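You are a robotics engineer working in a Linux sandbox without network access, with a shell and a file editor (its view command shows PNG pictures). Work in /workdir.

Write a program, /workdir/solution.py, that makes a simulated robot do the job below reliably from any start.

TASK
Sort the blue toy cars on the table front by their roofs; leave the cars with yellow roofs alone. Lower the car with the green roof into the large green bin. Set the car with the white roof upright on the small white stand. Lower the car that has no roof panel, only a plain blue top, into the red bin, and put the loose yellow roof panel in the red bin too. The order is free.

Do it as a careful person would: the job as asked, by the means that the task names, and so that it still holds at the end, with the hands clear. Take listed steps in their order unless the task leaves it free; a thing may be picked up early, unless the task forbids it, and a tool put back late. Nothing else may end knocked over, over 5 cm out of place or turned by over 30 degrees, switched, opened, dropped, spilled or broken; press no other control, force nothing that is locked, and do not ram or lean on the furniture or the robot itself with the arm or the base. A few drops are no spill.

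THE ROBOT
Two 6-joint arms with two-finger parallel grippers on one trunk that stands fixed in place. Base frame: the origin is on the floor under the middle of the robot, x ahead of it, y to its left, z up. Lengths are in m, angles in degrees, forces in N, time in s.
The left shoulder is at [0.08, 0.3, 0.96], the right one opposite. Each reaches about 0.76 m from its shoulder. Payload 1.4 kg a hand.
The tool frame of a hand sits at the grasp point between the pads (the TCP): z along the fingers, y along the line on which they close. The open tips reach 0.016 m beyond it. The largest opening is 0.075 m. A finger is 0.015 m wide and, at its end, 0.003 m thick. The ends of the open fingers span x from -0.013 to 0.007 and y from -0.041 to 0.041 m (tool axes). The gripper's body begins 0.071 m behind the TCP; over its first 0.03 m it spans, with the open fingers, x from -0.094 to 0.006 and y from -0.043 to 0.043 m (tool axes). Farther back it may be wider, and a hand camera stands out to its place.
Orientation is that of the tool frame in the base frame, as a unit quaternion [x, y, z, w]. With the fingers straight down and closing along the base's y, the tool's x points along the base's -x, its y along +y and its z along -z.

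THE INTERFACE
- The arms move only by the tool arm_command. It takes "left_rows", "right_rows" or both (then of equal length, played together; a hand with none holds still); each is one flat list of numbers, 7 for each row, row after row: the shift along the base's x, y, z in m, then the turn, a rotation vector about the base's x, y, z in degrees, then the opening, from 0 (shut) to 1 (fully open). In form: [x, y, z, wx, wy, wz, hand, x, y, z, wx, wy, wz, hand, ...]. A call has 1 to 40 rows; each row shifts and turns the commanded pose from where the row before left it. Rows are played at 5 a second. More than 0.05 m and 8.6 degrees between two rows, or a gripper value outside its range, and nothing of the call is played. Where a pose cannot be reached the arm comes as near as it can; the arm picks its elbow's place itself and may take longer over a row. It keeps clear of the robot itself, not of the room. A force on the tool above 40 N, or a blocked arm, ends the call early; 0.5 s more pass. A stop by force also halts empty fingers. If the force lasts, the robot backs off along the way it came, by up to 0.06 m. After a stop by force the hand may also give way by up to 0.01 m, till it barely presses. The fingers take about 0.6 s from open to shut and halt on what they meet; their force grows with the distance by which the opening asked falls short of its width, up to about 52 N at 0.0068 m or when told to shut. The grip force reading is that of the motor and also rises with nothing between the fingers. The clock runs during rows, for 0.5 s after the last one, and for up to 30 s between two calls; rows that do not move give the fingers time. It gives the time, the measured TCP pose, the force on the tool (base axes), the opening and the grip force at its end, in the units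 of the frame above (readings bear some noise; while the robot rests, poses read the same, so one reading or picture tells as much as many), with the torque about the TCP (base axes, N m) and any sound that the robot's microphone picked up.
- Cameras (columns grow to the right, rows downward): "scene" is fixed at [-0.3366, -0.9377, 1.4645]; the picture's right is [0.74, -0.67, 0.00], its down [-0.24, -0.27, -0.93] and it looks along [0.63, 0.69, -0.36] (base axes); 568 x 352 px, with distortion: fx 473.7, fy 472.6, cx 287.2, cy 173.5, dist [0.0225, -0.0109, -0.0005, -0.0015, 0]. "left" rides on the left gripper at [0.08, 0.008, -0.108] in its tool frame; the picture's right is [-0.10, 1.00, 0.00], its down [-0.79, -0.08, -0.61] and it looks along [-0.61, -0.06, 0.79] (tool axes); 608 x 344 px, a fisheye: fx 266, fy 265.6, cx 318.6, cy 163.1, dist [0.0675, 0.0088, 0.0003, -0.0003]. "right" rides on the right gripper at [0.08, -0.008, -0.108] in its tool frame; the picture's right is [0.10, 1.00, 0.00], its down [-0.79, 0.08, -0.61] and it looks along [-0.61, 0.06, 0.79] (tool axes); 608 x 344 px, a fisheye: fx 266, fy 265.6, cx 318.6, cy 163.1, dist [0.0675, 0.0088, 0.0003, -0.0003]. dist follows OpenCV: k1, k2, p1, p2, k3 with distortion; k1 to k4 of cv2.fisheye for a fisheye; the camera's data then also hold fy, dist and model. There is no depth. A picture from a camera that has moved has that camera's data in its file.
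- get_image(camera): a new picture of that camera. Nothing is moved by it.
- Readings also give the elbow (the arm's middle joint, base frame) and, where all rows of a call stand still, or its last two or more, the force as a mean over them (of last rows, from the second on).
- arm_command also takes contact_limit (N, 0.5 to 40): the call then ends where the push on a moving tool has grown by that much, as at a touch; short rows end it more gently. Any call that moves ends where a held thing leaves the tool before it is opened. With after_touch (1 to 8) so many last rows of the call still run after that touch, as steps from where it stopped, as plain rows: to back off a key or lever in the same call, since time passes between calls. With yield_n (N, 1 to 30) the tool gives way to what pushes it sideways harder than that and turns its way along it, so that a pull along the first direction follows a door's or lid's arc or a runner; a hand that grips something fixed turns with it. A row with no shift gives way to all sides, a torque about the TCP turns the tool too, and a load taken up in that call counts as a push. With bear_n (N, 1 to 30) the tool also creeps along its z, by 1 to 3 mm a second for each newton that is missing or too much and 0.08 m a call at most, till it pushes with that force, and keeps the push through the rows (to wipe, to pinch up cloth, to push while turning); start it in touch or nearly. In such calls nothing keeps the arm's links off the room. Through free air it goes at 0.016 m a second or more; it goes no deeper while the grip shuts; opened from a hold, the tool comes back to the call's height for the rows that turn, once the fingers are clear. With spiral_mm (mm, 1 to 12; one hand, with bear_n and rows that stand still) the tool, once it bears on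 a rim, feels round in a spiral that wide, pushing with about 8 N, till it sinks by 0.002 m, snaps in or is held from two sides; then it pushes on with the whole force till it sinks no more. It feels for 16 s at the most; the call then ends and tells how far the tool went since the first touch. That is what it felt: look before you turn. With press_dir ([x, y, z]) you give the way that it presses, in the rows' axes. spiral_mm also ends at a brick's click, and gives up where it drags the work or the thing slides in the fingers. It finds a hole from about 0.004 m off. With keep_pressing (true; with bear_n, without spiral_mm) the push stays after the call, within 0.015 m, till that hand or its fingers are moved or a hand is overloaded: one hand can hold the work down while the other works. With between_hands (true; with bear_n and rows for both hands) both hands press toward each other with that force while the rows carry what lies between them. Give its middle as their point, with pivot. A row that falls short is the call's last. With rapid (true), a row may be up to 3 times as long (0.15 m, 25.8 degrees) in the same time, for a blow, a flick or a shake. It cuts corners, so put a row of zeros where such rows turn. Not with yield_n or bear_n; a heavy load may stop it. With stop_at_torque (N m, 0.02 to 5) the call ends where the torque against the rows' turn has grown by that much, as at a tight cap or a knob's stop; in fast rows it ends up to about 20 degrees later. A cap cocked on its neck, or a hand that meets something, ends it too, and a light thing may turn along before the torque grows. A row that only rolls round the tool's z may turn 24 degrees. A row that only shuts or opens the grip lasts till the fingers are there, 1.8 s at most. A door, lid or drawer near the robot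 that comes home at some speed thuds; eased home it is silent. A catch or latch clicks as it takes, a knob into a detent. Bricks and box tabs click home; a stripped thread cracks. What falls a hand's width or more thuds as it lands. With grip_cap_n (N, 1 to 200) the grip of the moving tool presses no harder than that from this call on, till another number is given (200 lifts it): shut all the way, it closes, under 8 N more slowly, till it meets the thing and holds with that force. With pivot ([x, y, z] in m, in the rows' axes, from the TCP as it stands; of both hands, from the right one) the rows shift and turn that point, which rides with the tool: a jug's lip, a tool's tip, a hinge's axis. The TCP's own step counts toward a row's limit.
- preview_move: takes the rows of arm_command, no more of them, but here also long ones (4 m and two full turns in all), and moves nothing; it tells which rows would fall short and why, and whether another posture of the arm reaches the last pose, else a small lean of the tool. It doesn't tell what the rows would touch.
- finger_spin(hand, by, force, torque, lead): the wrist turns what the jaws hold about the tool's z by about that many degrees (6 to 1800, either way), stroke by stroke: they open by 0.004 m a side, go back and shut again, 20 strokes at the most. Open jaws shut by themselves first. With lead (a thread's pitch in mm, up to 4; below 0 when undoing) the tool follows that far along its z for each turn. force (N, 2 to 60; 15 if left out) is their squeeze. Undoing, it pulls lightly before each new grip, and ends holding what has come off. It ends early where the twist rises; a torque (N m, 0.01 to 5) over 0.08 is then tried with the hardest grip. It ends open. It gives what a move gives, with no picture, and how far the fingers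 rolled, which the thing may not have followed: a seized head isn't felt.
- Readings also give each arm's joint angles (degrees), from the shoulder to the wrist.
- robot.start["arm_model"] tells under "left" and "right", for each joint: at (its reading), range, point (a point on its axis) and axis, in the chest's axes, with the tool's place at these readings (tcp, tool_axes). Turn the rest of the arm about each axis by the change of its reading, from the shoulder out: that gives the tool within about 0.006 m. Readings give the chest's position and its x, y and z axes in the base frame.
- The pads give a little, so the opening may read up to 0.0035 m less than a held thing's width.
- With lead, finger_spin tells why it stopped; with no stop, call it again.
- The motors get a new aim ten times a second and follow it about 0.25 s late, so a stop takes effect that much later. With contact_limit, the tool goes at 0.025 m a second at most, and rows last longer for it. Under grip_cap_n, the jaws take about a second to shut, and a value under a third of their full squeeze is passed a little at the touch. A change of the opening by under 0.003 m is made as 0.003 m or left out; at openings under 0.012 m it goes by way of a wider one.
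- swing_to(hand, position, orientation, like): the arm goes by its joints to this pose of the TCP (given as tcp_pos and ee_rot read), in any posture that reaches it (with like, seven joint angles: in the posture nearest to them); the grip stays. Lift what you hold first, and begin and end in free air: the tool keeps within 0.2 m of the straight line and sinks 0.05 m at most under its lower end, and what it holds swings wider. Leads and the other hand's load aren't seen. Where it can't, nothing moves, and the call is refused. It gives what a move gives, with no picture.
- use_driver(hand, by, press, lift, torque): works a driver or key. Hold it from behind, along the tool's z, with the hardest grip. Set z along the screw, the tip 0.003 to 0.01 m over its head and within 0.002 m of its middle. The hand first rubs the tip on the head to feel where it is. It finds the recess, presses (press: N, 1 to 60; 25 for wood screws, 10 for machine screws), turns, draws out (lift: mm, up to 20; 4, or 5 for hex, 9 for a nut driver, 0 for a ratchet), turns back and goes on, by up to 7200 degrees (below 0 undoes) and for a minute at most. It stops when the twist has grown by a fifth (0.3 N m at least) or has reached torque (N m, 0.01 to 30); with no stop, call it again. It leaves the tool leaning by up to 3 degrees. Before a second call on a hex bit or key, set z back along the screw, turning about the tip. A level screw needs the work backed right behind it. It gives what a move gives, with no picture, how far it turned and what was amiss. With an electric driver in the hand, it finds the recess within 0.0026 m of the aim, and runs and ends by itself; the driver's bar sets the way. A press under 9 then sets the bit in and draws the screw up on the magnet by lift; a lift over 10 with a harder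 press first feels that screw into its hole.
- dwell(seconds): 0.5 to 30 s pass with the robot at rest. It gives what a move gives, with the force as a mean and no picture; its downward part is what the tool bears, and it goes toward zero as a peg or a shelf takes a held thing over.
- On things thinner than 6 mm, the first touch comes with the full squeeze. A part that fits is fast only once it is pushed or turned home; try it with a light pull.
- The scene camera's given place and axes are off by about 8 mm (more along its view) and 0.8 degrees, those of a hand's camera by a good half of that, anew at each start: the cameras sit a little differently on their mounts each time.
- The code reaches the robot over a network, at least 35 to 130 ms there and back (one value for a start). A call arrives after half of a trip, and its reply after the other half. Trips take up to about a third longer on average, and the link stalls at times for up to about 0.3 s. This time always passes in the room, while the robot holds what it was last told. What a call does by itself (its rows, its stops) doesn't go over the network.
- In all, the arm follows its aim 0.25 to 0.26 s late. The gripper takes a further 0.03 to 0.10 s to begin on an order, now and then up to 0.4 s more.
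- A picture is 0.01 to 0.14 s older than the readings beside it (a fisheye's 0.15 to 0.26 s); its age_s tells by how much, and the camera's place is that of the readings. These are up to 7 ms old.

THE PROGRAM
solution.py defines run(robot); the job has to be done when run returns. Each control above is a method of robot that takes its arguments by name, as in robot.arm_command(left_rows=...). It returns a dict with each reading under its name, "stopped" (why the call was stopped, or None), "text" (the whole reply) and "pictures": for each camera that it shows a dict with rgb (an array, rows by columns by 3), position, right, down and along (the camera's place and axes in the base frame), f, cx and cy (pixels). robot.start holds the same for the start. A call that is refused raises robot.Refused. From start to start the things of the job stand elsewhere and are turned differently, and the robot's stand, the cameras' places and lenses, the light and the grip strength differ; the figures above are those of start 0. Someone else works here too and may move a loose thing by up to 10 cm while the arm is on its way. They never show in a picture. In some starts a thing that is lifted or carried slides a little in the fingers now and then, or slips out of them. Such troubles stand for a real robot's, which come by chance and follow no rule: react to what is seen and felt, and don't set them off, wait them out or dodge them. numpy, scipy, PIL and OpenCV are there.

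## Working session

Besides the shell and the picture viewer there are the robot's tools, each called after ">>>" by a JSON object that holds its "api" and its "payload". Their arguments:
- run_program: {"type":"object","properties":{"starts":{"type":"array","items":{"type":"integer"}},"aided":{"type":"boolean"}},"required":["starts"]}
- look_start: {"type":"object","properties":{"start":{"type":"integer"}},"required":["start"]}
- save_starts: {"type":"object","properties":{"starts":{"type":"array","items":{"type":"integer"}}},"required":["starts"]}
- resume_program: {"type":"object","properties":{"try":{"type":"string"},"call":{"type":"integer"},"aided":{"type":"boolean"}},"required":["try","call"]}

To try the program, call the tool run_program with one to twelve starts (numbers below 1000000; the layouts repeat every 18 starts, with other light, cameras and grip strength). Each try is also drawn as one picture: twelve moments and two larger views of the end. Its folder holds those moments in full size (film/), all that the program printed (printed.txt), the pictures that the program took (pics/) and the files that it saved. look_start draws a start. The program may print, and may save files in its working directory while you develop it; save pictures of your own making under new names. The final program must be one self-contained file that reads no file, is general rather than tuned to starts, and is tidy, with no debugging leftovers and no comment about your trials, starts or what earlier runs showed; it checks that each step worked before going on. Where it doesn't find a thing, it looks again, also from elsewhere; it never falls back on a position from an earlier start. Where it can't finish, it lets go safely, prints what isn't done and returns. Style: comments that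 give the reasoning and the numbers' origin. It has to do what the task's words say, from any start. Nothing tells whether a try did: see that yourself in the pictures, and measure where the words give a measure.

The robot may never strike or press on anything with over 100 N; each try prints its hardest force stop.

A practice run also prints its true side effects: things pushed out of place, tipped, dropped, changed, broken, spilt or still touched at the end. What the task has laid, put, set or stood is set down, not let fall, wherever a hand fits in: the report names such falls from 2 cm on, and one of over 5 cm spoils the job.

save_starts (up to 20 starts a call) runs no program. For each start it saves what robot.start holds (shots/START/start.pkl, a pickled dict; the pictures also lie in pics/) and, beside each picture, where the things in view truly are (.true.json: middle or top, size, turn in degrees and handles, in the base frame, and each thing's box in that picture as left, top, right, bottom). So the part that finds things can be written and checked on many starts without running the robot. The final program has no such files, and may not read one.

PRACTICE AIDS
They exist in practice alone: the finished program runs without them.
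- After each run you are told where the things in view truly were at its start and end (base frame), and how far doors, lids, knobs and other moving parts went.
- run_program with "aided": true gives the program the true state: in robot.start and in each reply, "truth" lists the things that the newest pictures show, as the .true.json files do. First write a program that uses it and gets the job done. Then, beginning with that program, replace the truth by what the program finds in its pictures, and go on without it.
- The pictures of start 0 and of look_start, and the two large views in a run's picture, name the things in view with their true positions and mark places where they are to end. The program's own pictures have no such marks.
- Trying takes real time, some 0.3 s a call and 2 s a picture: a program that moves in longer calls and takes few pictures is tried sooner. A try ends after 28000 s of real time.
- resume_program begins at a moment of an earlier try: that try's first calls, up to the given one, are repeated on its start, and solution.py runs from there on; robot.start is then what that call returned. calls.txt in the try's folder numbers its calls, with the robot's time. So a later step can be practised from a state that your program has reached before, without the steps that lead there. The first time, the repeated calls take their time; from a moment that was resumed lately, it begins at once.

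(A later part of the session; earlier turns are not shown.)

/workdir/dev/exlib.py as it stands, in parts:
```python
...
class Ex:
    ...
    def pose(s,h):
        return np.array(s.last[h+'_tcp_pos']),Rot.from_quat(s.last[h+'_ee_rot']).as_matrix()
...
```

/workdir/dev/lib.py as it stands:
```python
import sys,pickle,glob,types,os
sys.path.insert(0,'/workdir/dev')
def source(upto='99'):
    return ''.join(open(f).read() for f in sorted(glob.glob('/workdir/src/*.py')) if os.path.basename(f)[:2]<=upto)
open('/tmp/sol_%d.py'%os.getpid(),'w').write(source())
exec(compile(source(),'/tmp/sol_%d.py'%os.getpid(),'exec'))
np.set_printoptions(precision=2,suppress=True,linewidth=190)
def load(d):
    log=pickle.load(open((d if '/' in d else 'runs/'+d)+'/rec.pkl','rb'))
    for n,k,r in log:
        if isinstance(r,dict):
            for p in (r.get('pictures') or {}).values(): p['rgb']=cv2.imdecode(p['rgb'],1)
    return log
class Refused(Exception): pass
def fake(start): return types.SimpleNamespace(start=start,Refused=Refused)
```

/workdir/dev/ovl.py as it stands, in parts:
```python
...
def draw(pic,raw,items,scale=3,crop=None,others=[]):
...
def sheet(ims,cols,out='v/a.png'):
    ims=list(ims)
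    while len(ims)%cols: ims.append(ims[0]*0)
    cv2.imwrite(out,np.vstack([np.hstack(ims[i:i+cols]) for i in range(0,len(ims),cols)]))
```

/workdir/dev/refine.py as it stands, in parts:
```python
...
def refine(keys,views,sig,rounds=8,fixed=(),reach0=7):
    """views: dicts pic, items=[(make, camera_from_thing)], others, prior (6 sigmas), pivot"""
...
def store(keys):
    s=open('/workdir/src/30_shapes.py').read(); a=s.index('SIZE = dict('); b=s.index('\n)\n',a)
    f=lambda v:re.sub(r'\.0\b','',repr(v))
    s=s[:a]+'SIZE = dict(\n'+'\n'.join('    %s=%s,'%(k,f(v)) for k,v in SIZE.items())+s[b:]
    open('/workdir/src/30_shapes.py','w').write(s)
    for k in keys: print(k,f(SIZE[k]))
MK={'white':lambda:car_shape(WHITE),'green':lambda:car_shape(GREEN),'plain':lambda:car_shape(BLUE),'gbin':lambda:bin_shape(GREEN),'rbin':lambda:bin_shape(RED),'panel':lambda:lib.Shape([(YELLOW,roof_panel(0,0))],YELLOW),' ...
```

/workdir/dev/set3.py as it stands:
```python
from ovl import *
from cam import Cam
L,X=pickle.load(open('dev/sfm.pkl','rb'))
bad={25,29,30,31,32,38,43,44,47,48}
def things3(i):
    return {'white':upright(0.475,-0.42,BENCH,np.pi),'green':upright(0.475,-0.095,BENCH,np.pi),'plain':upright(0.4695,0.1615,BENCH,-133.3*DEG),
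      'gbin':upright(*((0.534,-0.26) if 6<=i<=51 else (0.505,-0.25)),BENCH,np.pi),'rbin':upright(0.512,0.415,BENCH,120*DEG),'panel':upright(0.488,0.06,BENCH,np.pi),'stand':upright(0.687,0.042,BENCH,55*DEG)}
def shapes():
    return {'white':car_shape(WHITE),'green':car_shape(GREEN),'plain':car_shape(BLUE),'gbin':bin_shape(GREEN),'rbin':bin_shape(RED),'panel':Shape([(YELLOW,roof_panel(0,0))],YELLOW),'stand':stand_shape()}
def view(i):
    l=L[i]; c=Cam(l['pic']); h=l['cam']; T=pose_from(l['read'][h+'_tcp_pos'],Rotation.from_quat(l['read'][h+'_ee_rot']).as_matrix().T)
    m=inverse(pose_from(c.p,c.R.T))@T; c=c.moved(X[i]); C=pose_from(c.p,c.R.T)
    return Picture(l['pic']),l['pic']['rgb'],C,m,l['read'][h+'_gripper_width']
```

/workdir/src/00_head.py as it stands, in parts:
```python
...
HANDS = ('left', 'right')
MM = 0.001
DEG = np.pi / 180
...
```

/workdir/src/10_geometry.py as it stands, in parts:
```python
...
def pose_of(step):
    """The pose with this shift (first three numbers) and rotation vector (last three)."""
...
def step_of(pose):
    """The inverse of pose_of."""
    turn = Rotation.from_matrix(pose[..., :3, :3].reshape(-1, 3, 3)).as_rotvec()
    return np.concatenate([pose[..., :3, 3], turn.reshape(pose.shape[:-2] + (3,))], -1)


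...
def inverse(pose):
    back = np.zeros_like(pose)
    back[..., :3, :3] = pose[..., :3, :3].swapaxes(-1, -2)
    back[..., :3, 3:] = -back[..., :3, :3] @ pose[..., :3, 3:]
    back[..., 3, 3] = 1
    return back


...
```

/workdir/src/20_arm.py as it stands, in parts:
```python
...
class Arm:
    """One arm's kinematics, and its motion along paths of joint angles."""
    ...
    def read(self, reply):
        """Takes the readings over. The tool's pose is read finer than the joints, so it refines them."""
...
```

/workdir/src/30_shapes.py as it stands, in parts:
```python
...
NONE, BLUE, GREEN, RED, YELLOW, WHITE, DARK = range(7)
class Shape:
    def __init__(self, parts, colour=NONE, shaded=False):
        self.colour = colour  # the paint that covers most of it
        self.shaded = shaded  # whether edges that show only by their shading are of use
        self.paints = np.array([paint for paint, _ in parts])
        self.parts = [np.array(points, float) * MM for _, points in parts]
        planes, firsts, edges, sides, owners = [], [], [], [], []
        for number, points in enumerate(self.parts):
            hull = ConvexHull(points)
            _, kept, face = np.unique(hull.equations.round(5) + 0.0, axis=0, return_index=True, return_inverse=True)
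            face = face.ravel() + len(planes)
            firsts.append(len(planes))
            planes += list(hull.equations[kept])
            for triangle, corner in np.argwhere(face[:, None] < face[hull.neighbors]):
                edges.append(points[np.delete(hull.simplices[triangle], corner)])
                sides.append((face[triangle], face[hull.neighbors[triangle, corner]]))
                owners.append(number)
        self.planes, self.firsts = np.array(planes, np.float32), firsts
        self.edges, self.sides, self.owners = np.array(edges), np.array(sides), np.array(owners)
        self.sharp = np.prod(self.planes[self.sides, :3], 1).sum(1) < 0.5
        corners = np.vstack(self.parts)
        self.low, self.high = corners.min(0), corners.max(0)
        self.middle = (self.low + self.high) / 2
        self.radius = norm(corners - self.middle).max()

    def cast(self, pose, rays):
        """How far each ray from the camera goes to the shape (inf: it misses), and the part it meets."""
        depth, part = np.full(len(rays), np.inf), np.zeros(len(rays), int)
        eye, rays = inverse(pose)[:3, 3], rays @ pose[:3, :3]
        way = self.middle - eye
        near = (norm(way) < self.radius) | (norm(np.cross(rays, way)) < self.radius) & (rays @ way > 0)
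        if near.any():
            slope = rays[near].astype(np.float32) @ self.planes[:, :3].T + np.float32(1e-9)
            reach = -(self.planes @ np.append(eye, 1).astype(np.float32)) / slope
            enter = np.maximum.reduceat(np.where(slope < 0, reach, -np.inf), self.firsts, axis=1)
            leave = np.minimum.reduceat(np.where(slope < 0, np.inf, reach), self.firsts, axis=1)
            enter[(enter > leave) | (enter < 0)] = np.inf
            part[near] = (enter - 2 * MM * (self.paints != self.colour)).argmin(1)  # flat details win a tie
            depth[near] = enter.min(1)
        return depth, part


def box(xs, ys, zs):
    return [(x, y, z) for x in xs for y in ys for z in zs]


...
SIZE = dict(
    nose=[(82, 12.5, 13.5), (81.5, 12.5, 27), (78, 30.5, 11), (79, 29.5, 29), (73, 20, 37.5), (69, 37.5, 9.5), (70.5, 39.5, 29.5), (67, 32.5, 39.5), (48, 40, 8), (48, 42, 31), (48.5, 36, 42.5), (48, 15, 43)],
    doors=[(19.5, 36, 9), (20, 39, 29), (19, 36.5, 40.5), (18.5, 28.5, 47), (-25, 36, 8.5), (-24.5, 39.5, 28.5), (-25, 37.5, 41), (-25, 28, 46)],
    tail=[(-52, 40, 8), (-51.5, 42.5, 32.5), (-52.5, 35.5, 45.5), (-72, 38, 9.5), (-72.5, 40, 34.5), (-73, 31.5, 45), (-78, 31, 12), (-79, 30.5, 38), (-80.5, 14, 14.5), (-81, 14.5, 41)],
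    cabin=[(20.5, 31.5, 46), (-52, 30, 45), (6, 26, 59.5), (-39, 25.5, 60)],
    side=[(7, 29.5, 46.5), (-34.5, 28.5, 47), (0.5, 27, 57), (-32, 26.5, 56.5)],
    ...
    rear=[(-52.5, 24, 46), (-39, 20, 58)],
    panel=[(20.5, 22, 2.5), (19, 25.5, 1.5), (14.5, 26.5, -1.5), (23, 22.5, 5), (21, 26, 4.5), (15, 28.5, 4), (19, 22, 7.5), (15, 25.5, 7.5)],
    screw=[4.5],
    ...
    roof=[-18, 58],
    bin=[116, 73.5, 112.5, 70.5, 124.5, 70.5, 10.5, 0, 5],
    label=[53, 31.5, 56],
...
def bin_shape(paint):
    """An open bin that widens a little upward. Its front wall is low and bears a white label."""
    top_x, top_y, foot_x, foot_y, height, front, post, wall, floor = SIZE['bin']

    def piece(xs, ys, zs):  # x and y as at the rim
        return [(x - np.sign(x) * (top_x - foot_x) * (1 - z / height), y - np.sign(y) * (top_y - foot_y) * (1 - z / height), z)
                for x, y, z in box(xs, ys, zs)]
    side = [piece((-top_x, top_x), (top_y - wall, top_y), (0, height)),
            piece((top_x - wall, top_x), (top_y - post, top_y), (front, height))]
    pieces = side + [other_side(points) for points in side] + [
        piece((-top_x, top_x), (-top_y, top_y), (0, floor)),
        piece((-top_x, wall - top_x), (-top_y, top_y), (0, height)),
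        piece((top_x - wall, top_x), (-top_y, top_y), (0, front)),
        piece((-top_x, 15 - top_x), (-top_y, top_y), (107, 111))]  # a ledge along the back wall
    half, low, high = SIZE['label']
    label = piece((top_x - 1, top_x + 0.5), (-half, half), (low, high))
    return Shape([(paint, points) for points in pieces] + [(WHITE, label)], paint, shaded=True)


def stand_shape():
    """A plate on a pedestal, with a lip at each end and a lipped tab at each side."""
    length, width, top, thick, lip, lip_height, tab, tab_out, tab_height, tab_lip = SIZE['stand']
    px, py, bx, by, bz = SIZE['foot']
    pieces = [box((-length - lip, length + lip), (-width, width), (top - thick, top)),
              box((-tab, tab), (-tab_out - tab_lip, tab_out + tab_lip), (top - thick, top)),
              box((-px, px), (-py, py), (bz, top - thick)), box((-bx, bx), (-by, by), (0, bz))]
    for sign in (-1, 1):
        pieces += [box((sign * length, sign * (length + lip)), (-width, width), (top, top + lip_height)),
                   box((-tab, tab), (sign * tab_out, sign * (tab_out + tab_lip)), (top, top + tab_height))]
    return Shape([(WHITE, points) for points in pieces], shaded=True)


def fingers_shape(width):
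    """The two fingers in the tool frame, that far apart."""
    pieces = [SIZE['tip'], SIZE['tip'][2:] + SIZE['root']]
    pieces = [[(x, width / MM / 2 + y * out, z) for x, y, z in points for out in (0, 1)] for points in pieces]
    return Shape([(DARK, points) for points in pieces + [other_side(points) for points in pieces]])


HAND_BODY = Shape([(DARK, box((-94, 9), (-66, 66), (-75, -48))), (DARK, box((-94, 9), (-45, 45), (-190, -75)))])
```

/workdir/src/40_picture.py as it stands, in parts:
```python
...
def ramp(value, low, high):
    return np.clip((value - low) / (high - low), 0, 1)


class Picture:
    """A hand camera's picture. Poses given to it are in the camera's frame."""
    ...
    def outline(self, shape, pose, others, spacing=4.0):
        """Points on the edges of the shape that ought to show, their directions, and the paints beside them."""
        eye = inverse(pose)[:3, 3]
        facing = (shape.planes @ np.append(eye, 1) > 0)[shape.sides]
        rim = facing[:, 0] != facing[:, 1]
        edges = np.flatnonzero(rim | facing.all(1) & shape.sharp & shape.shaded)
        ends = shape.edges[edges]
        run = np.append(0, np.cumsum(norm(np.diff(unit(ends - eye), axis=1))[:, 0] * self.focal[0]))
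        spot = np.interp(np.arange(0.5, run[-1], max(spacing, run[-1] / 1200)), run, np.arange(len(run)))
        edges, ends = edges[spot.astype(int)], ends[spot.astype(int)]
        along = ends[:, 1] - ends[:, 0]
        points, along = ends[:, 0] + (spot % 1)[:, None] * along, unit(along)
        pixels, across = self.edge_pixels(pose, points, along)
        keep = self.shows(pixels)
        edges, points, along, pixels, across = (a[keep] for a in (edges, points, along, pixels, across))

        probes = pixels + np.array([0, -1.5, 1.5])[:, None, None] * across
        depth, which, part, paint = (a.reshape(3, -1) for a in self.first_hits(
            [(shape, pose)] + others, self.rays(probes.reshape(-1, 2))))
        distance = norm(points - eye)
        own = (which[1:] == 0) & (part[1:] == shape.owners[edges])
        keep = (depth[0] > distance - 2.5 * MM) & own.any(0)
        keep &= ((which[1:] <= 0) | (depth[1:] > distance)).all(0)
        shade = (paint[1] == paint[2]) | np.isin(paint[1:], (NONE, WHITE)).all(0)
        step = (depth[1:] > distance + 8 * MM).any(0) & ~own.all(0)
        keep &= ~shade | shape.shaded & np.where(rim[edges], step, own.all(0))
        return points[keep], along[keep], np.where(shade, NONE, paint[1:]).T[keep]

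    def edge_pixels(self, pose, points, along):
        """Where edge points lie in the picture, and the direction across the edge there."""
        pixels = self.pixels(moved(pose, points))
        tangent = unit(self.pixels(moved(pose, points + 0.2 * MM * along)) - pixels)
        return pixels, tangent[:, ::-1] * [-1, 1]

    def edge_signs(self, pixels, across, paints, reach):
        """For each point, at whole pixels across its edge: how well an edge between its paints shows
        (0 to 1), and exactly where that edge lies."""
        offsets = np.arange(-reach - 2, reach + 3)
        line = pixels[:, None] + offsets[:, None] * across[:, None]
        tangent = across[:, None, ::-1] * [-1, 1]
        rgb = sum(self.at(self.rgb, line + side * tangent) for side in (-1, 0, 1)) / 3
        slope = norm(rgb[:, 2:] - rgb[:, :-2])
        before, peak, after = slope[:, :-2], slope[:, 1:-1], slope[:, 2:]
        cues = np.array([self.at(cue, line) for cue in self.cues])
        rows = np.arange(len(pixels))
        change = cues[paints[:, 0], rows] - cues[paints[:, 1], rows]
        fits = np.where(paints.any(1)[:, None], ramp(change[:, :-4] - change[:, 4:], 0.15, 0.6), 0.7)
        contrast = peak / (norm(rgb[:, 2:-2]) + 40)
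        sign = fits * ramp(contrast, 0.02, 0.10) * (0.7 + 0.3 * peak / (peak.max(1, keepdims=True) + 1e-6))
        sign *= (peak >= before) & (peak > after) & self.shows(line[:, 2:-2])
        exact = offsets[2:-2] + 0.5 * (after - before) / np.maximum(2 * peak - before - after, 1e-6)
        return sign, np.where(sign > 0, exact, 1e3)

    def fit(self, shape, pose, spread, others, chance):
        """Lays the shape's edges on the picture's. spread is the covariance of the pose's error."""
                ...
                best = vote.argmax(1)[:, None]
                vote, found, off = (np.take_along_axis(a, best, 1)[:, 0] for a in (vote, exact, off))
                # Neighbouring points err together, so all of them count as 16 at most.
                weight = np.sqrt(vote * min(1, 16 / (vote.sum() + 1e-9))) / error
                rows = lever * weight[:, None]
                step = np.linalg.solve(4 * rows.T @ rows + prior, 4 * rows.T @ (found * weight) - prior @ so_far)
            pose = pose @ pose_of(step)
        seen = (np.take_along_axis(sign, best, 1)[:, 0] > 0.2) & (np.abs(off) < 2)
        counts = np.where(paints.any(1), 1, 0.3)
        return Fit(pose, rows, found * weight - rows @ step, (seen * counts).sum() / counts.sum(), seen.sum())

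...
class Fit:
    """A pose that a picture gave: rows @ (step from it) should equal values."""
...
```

View /workdir/v/a.png

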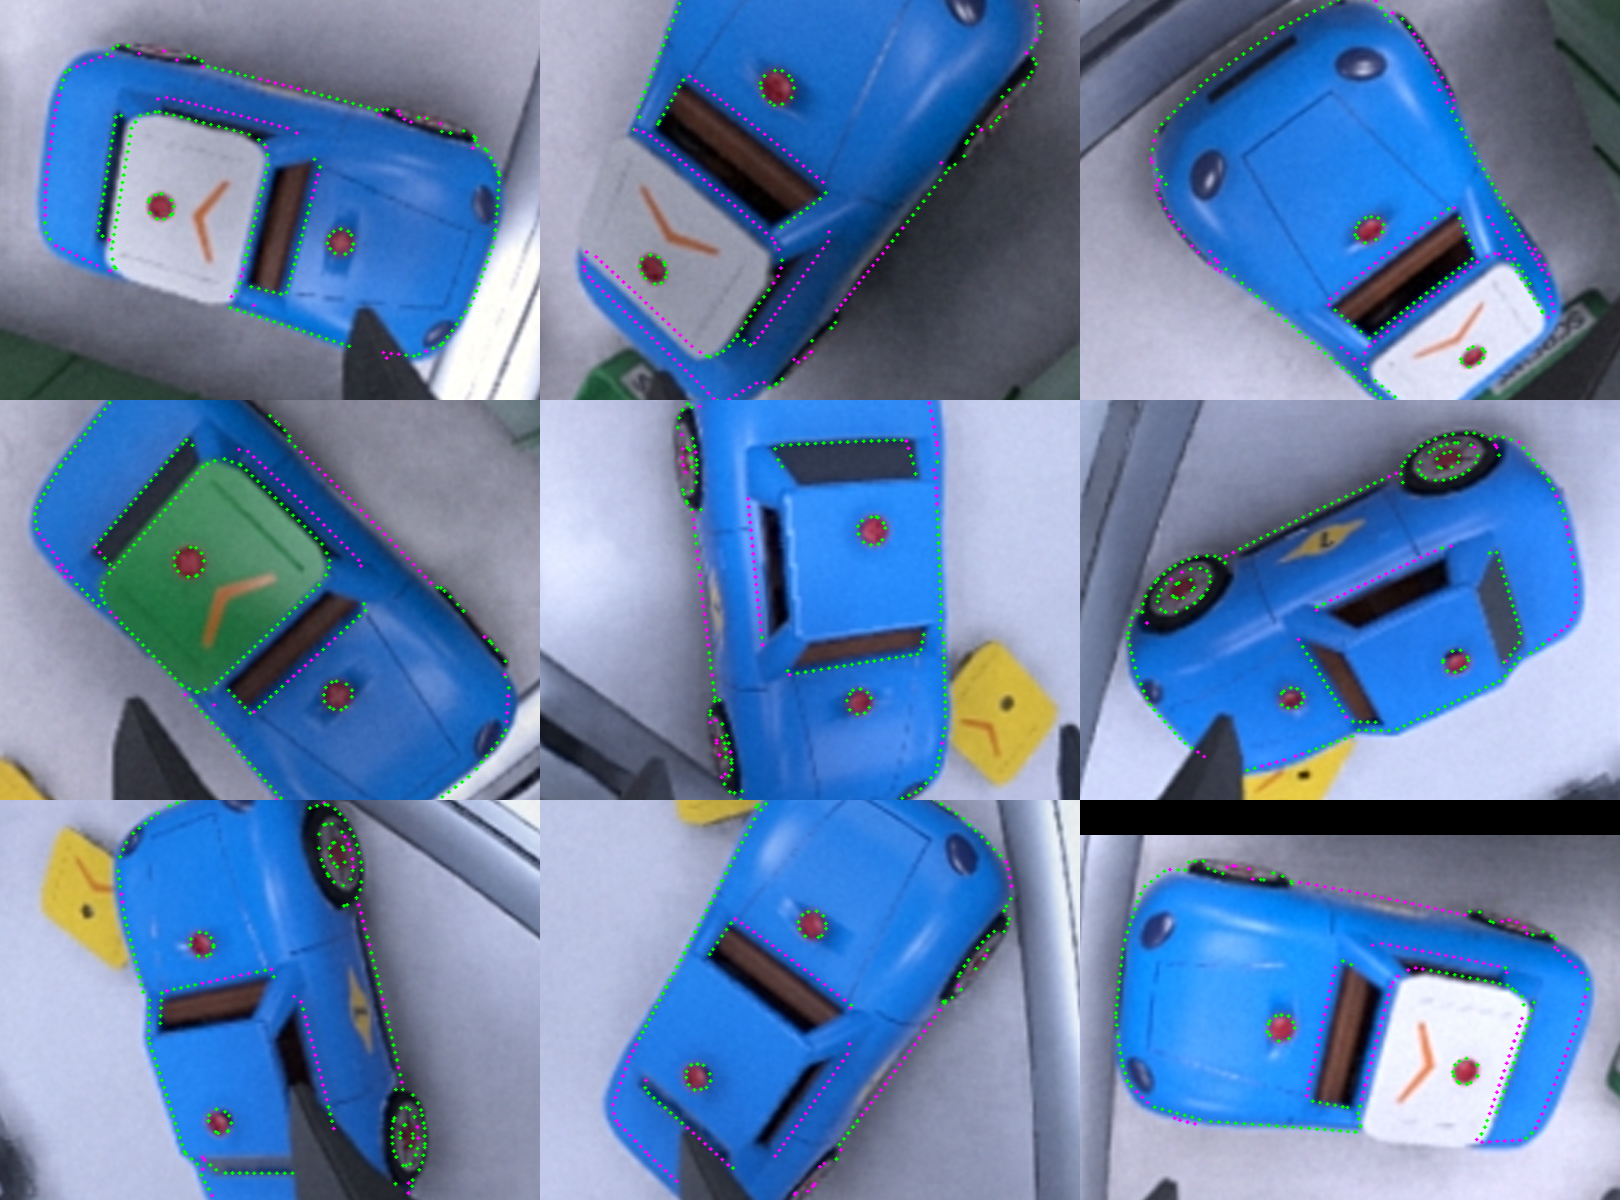

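```bash
cd /workdir; sed -i 's/10.5, 0, 5\]/10.5, 3, 5]/; s/(14.5, 26.5, -1.5)/(15, 27, 0)/' src/30_shapes.py; cat > /tmp/t.py <<'E'
import sys; sys.path.insert(0,'dev')
from refine import *
views=[]; x2=pickle.load(open('dev/x2.pkl','rb'))
for i in range(len(L)):
    pic,raw,C,m,w=view(i); T=things3(i)
    if i in bad: continue
    views.append(dict(i=i,x=x2[i],raw=raw,pic=pic,items=[(MK[k],inverse(C)@T[k]) for k in T],others=[(fingers_shape(w+0.0),m),(HAND_BODY,m)],prior=[0.002]*3+[0.4*DEG]*3))
keys=['bin','label','stand','foot']
refine(keys,views,1.0,6,fixed=[('bin',7),('bin',8),('stand',2),('stand',3),('stand',4),('stand',9)],reach0=5); store(keys)
pickle.dump({v['i']:v['x'] for v in views},open('dev/x2.pkl','wb'))
ims=[]
for i,k,sc in [(3,0,3),(40,2,3),(10,3,2),(46,4,2),(37,5,4),(22,6,4),(23,6,4),(26,6,4),(28,6,4)]:
    v=[v for v in views if v['i']==i][0]; it=[(mk(),pose_of(v['x'])@T) for mk,T in v['items']]
    ims.append(draw(v['pic'],v['raw'],[it[k]]+it[:k]+it[k+1:],sc,(540,400),v['others']))
sheet(ims,3)
E
python /tmp/t.py 2>&1 | tail -12
```

```text
0 median px 0.45 within1.5 0.77 maxstep 0.0
1 median px 0.46 within1.5 0.79 maxstep 1.8
2 median px 0.43 within1.5 0.82 maxstep 0.5
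3 median px 0.43 within1.5 0.82 maxstep 0.2
4 median px 0.41 within1.5 0.83 maxstep 0.3
5 median px 0.37 within1.5 0.83 maxstep 0.2
bin [116.5, 74.5, 112.5, 70, 124.5, 68, 10.5, 3, 5]
label [53, 31.5, 56]
stand [85.5, 25, 38, 4, 4, 7, 14, 41.5, 2.5, 3]
foot [12, 12, 25, 26.5, 2.5]
```

View /workdir/v/a.png

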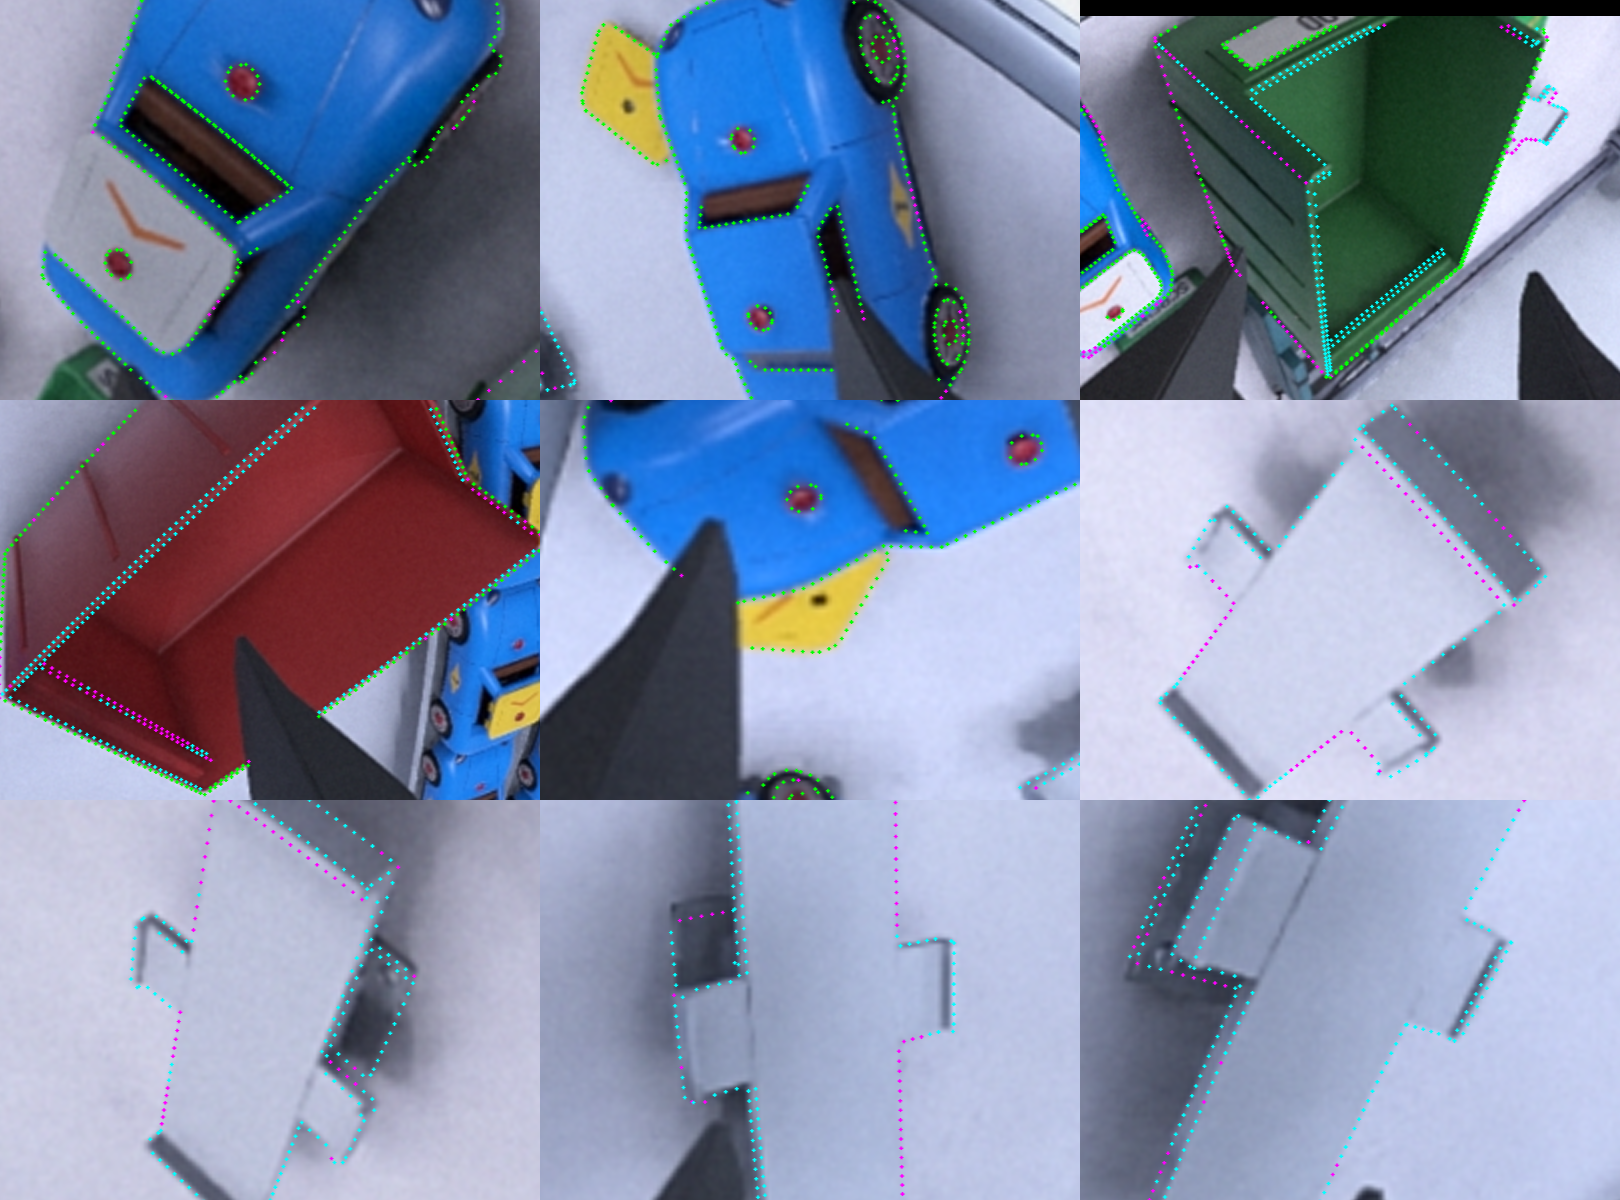

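```bash
cd /workdir; python - <<'E'
s=open('src/30_shapes.py').read()
s=s.replace("def __init__(self, parts, colour=NONE, shaded=False):","def __init__(self, parts, colour=NONE):")
s=s.replace("        self.shaded = shaded  # whether edges that show only by their shading are of use\n","")
s=s.replace("        self.sharp = np.prod(self.planes[self.sides, :3], 1).sum(1) < 0.5\n","        self.ahead = 2 * MM * (self.paints != colour) * (colour == BLUE)  # a car's flat details win a tie\n")
s=s.replace("""            part[near] = (enter - 2 * MM * (self.paints != self.colour)).argmin(1)  # flat details win a tie
            depth[near] = enter.min(1)
""","""            depth[near], part[near] = enter.min(1), (enter - self.ahead).argmin(1)
""")
s=s.replace("paint, shaded=True)","paint)")
s=s.replace("""        piece((top_x - wall, top_x), (-top_y, top_y), (0, front)),
        piece((-top_x, 15 - top_x), (-top_y, top_y), (107, 111))]  # a ledge along the back wall""","""        piece((top_x - wall, top_x), (-top_y, top_y), (0, front)),
        piece((-top_x, 15 - top_x), (-top_y, top_y), (107, 111))]  # a ledge along the back wall""")
a=s.index("def stand_shape"); b=s.index("def fingers_shape")
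s=s[:a]+'''def stand_shape():
    """A plate on a pedestal, with a lip at each end and a lipped tab at each side. It is as white as
    the bench; what shows are its upright faces, which are darker. So each piece is dark with a white top."""
    length, width, top, thick, lip, lip_height, tab, tab_out, tab_height, tab_lip = SIZE['stand']
    pieces = [((-length - lip, length + lip), (-width, width), top - thick, top),
              ((-tab, tab), (-tab_out - tab_lip, tab_out + tab_lip), top - thick, top)]
    for sign in (-1, 1):
        pieces += [((sign * length, sign * (length + lip)), (-width, width), top, top + lip_height),
                   ((-tab, tab), (sign * tab_out, sign * (tab_out + tab_lip)), top, top + tab_height)]
    x, y = SIZE['foot'][2:4]
    return Shape([(DARK, box(xs, ys, (low, high - 0.1))) for xs, ys, low, high in pieces] +
                 [(WHITE, box(xs, ys, (high - 0.1, high))) for xs, ys, _, high in pieces] +
                 [(NONE, box((-x, x), (-y, y), (0, 3)))])


'''+s[b:]
s=s.replace("stand=[85.5, 25, 38, 4, 4, 7, 14, 41.5, 2.5, 3]","stand=[85, 25, 38, 4, 4, 8, 14, 41.5, 3.5, 3]")
open('src/30_shapes.py','w').write(s)
s=open('src/40_picture.py').read()
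s=s.replace("""        rim = facing[:, 0] != facing[:, 1]
        edges = np.flatnonzero(rim | facing.all(1) & shape.sharp & shape.shaded)
""","""        edges = np.flatnonzero(facing[:, 0] != facing[:, 1])
""")
a=s.index("        own = (which[1:]"); b=s.index("    def edge_pixels")
s=s[:a]+'''        keep = (depth[0] > distance - 2.5 * MM) & ((which[1:] == 0) & (part[1:] == shape.owners[edges])).any(0)
        keep &= ((which[1:] <= 0) | (depth[1:] > distance)).all(0)
        keep &= (paint[1] != paint[2]) & ~np.isin(paint[1:], (NONE, WHITE)).all(0)
        return points[keep], along[keep], paint[1:].T[keep]

'''+s[b:]
s=s.replace("fits = np.where(paints.any(1)[:, None], ramp(change[:, :-4] - change[:, 4:], 0.15, 0.6), 0.7)","fits = ramp(change[:, :-4] - change[:, 4:], 0.1, 0.5)")
s=s.replace("""        counts = np.where(paints.any(1), 1, 0.3)
        return Fit(pose, rows, found * weight - rows @ step, (seen * counts).sum() / counts.sum(), seen.sum())""","""        return Fit(pose, rows, found * weight - rows @ step, seen.mean(), seen.sum())""")
open('src/40_picture.py','w').write(s)
E
cat > /tmp/t.py <<'E'
import sys; sys.path.insert(0,'dev')
from refine import *
views=[]; ch=np.random.default_rng(0)
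def add(p,mount,w,tag):
    pic=Picture(p); T=inverse(mount)
    G=step_of(inverse(T)@pose_of(1e-5*np.eye(6))@T).T/1e-5; pr=np.array([0.004]*3+[0.5*DEG]*3)
    f=pic.fit(fingers_shape(w),T,G@np.diag(pr**2)@G.T,[(HAND_BODY,T@pose_of([0,0,-0.004,0,0,0]))],ch)
    if f is None or f.agreement<0.4: print('skip',tag); return
    views.append(dict(tag=tag,raw=p['rgb'],pic=pic,x=step_of(f.pose@inverse(T)),items=[(mk.setdefault(round(w,3),lambda:fingers_shape(round(w,3))),T)],others=[(HAND_BODY,f.pose)],prior=pr))
mk={}
for d in sorted(glob.glob('shots/*')):
    st=pickle.load(open(d+'/start.pkl','rb'))
    for h in HANDS: add(st['pictures'][h],Arm(fake(st),h).mount,st[h+'_gripper_width'],d[6:]+h[0])
for d in ['009_start1','009_start8','011_start0','011_start6','011_start14']:
    log=load(d); P=[r for n,k,r in log if n=='get_image']
    for h,i in(('left',3),('right',7)): add(P[i]['pictures'][h],Arm(fake(log[0][2]),h).mount,0.075,d+h[0])
keys=['tip','root']
for _ in range(2): refine(keys,views,2.0,6,reach0=5)
store(keys)
Xs=np.array([v['x'] for v in views])/np.r_[[MM]*3,[DEG]*3]
for h in 'lr':
    m=np.array([v['tag'][-1]==h for v in views]); print(h,m.sum(),Xs[m].mean(0),Xs[m].std(0))
sheet([draw(v['pic'],v['raw'],[(v['items'][0][0](),pose_of(v['x'])@v['items'][0][1])],2,(800,380),v['others']) for v in [views[k] for k in(0,5,-1,-2)]],2)
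E
python /tmp/t.py 2>&1 | tail -22
```

```text
0 median px 0.45 within1.5 0.89 maxstep 0.0
1 median px 0.45 within1.5 0.91 maxstep 4.4
2 median px 0.22 within1.5 0.94 maxstep 5.5
3 median px 0.21 within1.5 0.94 maxstep 5.5
4 median px 0.19 within1.5 0.94 maxstep 5.3
5 median px 0.18 within1.5 0.94 maxstep 5.3
0 median px 0.19 within1.5 0.94 maxstep 0.0
1 median px 0.20 within1.5 0.94 maxstep 5.8
2 median px 0.16 within1.5 0.94 maxstep 0.9
3 median px 0.15 within1.5 0.94 maxstep 0.7
4 median px 0.15 within1.5 0.94 maxstep 0.6
5 median px 0.14 within1.5 0.94 maxstep 0.5
tip [(6, 2.5, 16.5), (-5.5, 2.5, 17.5), (6.5, 6.5, -10), (-19, 5, 1)]
root [(7, 21.5, -47.5), (-41, 8, -33.5), (-54, 20, -51)]
l 28 [-1.13 -0.7  -0.04 -0.04 -0.1  -0.06] [2.27 2.12 6.47 0.15 0.14 0.2 ]
r 28 [-0.41 -0.14 -0.86  0.05 -0.04 -0.  ] [2.73 2.67 6.04 0.17 0.13 0.17]
```

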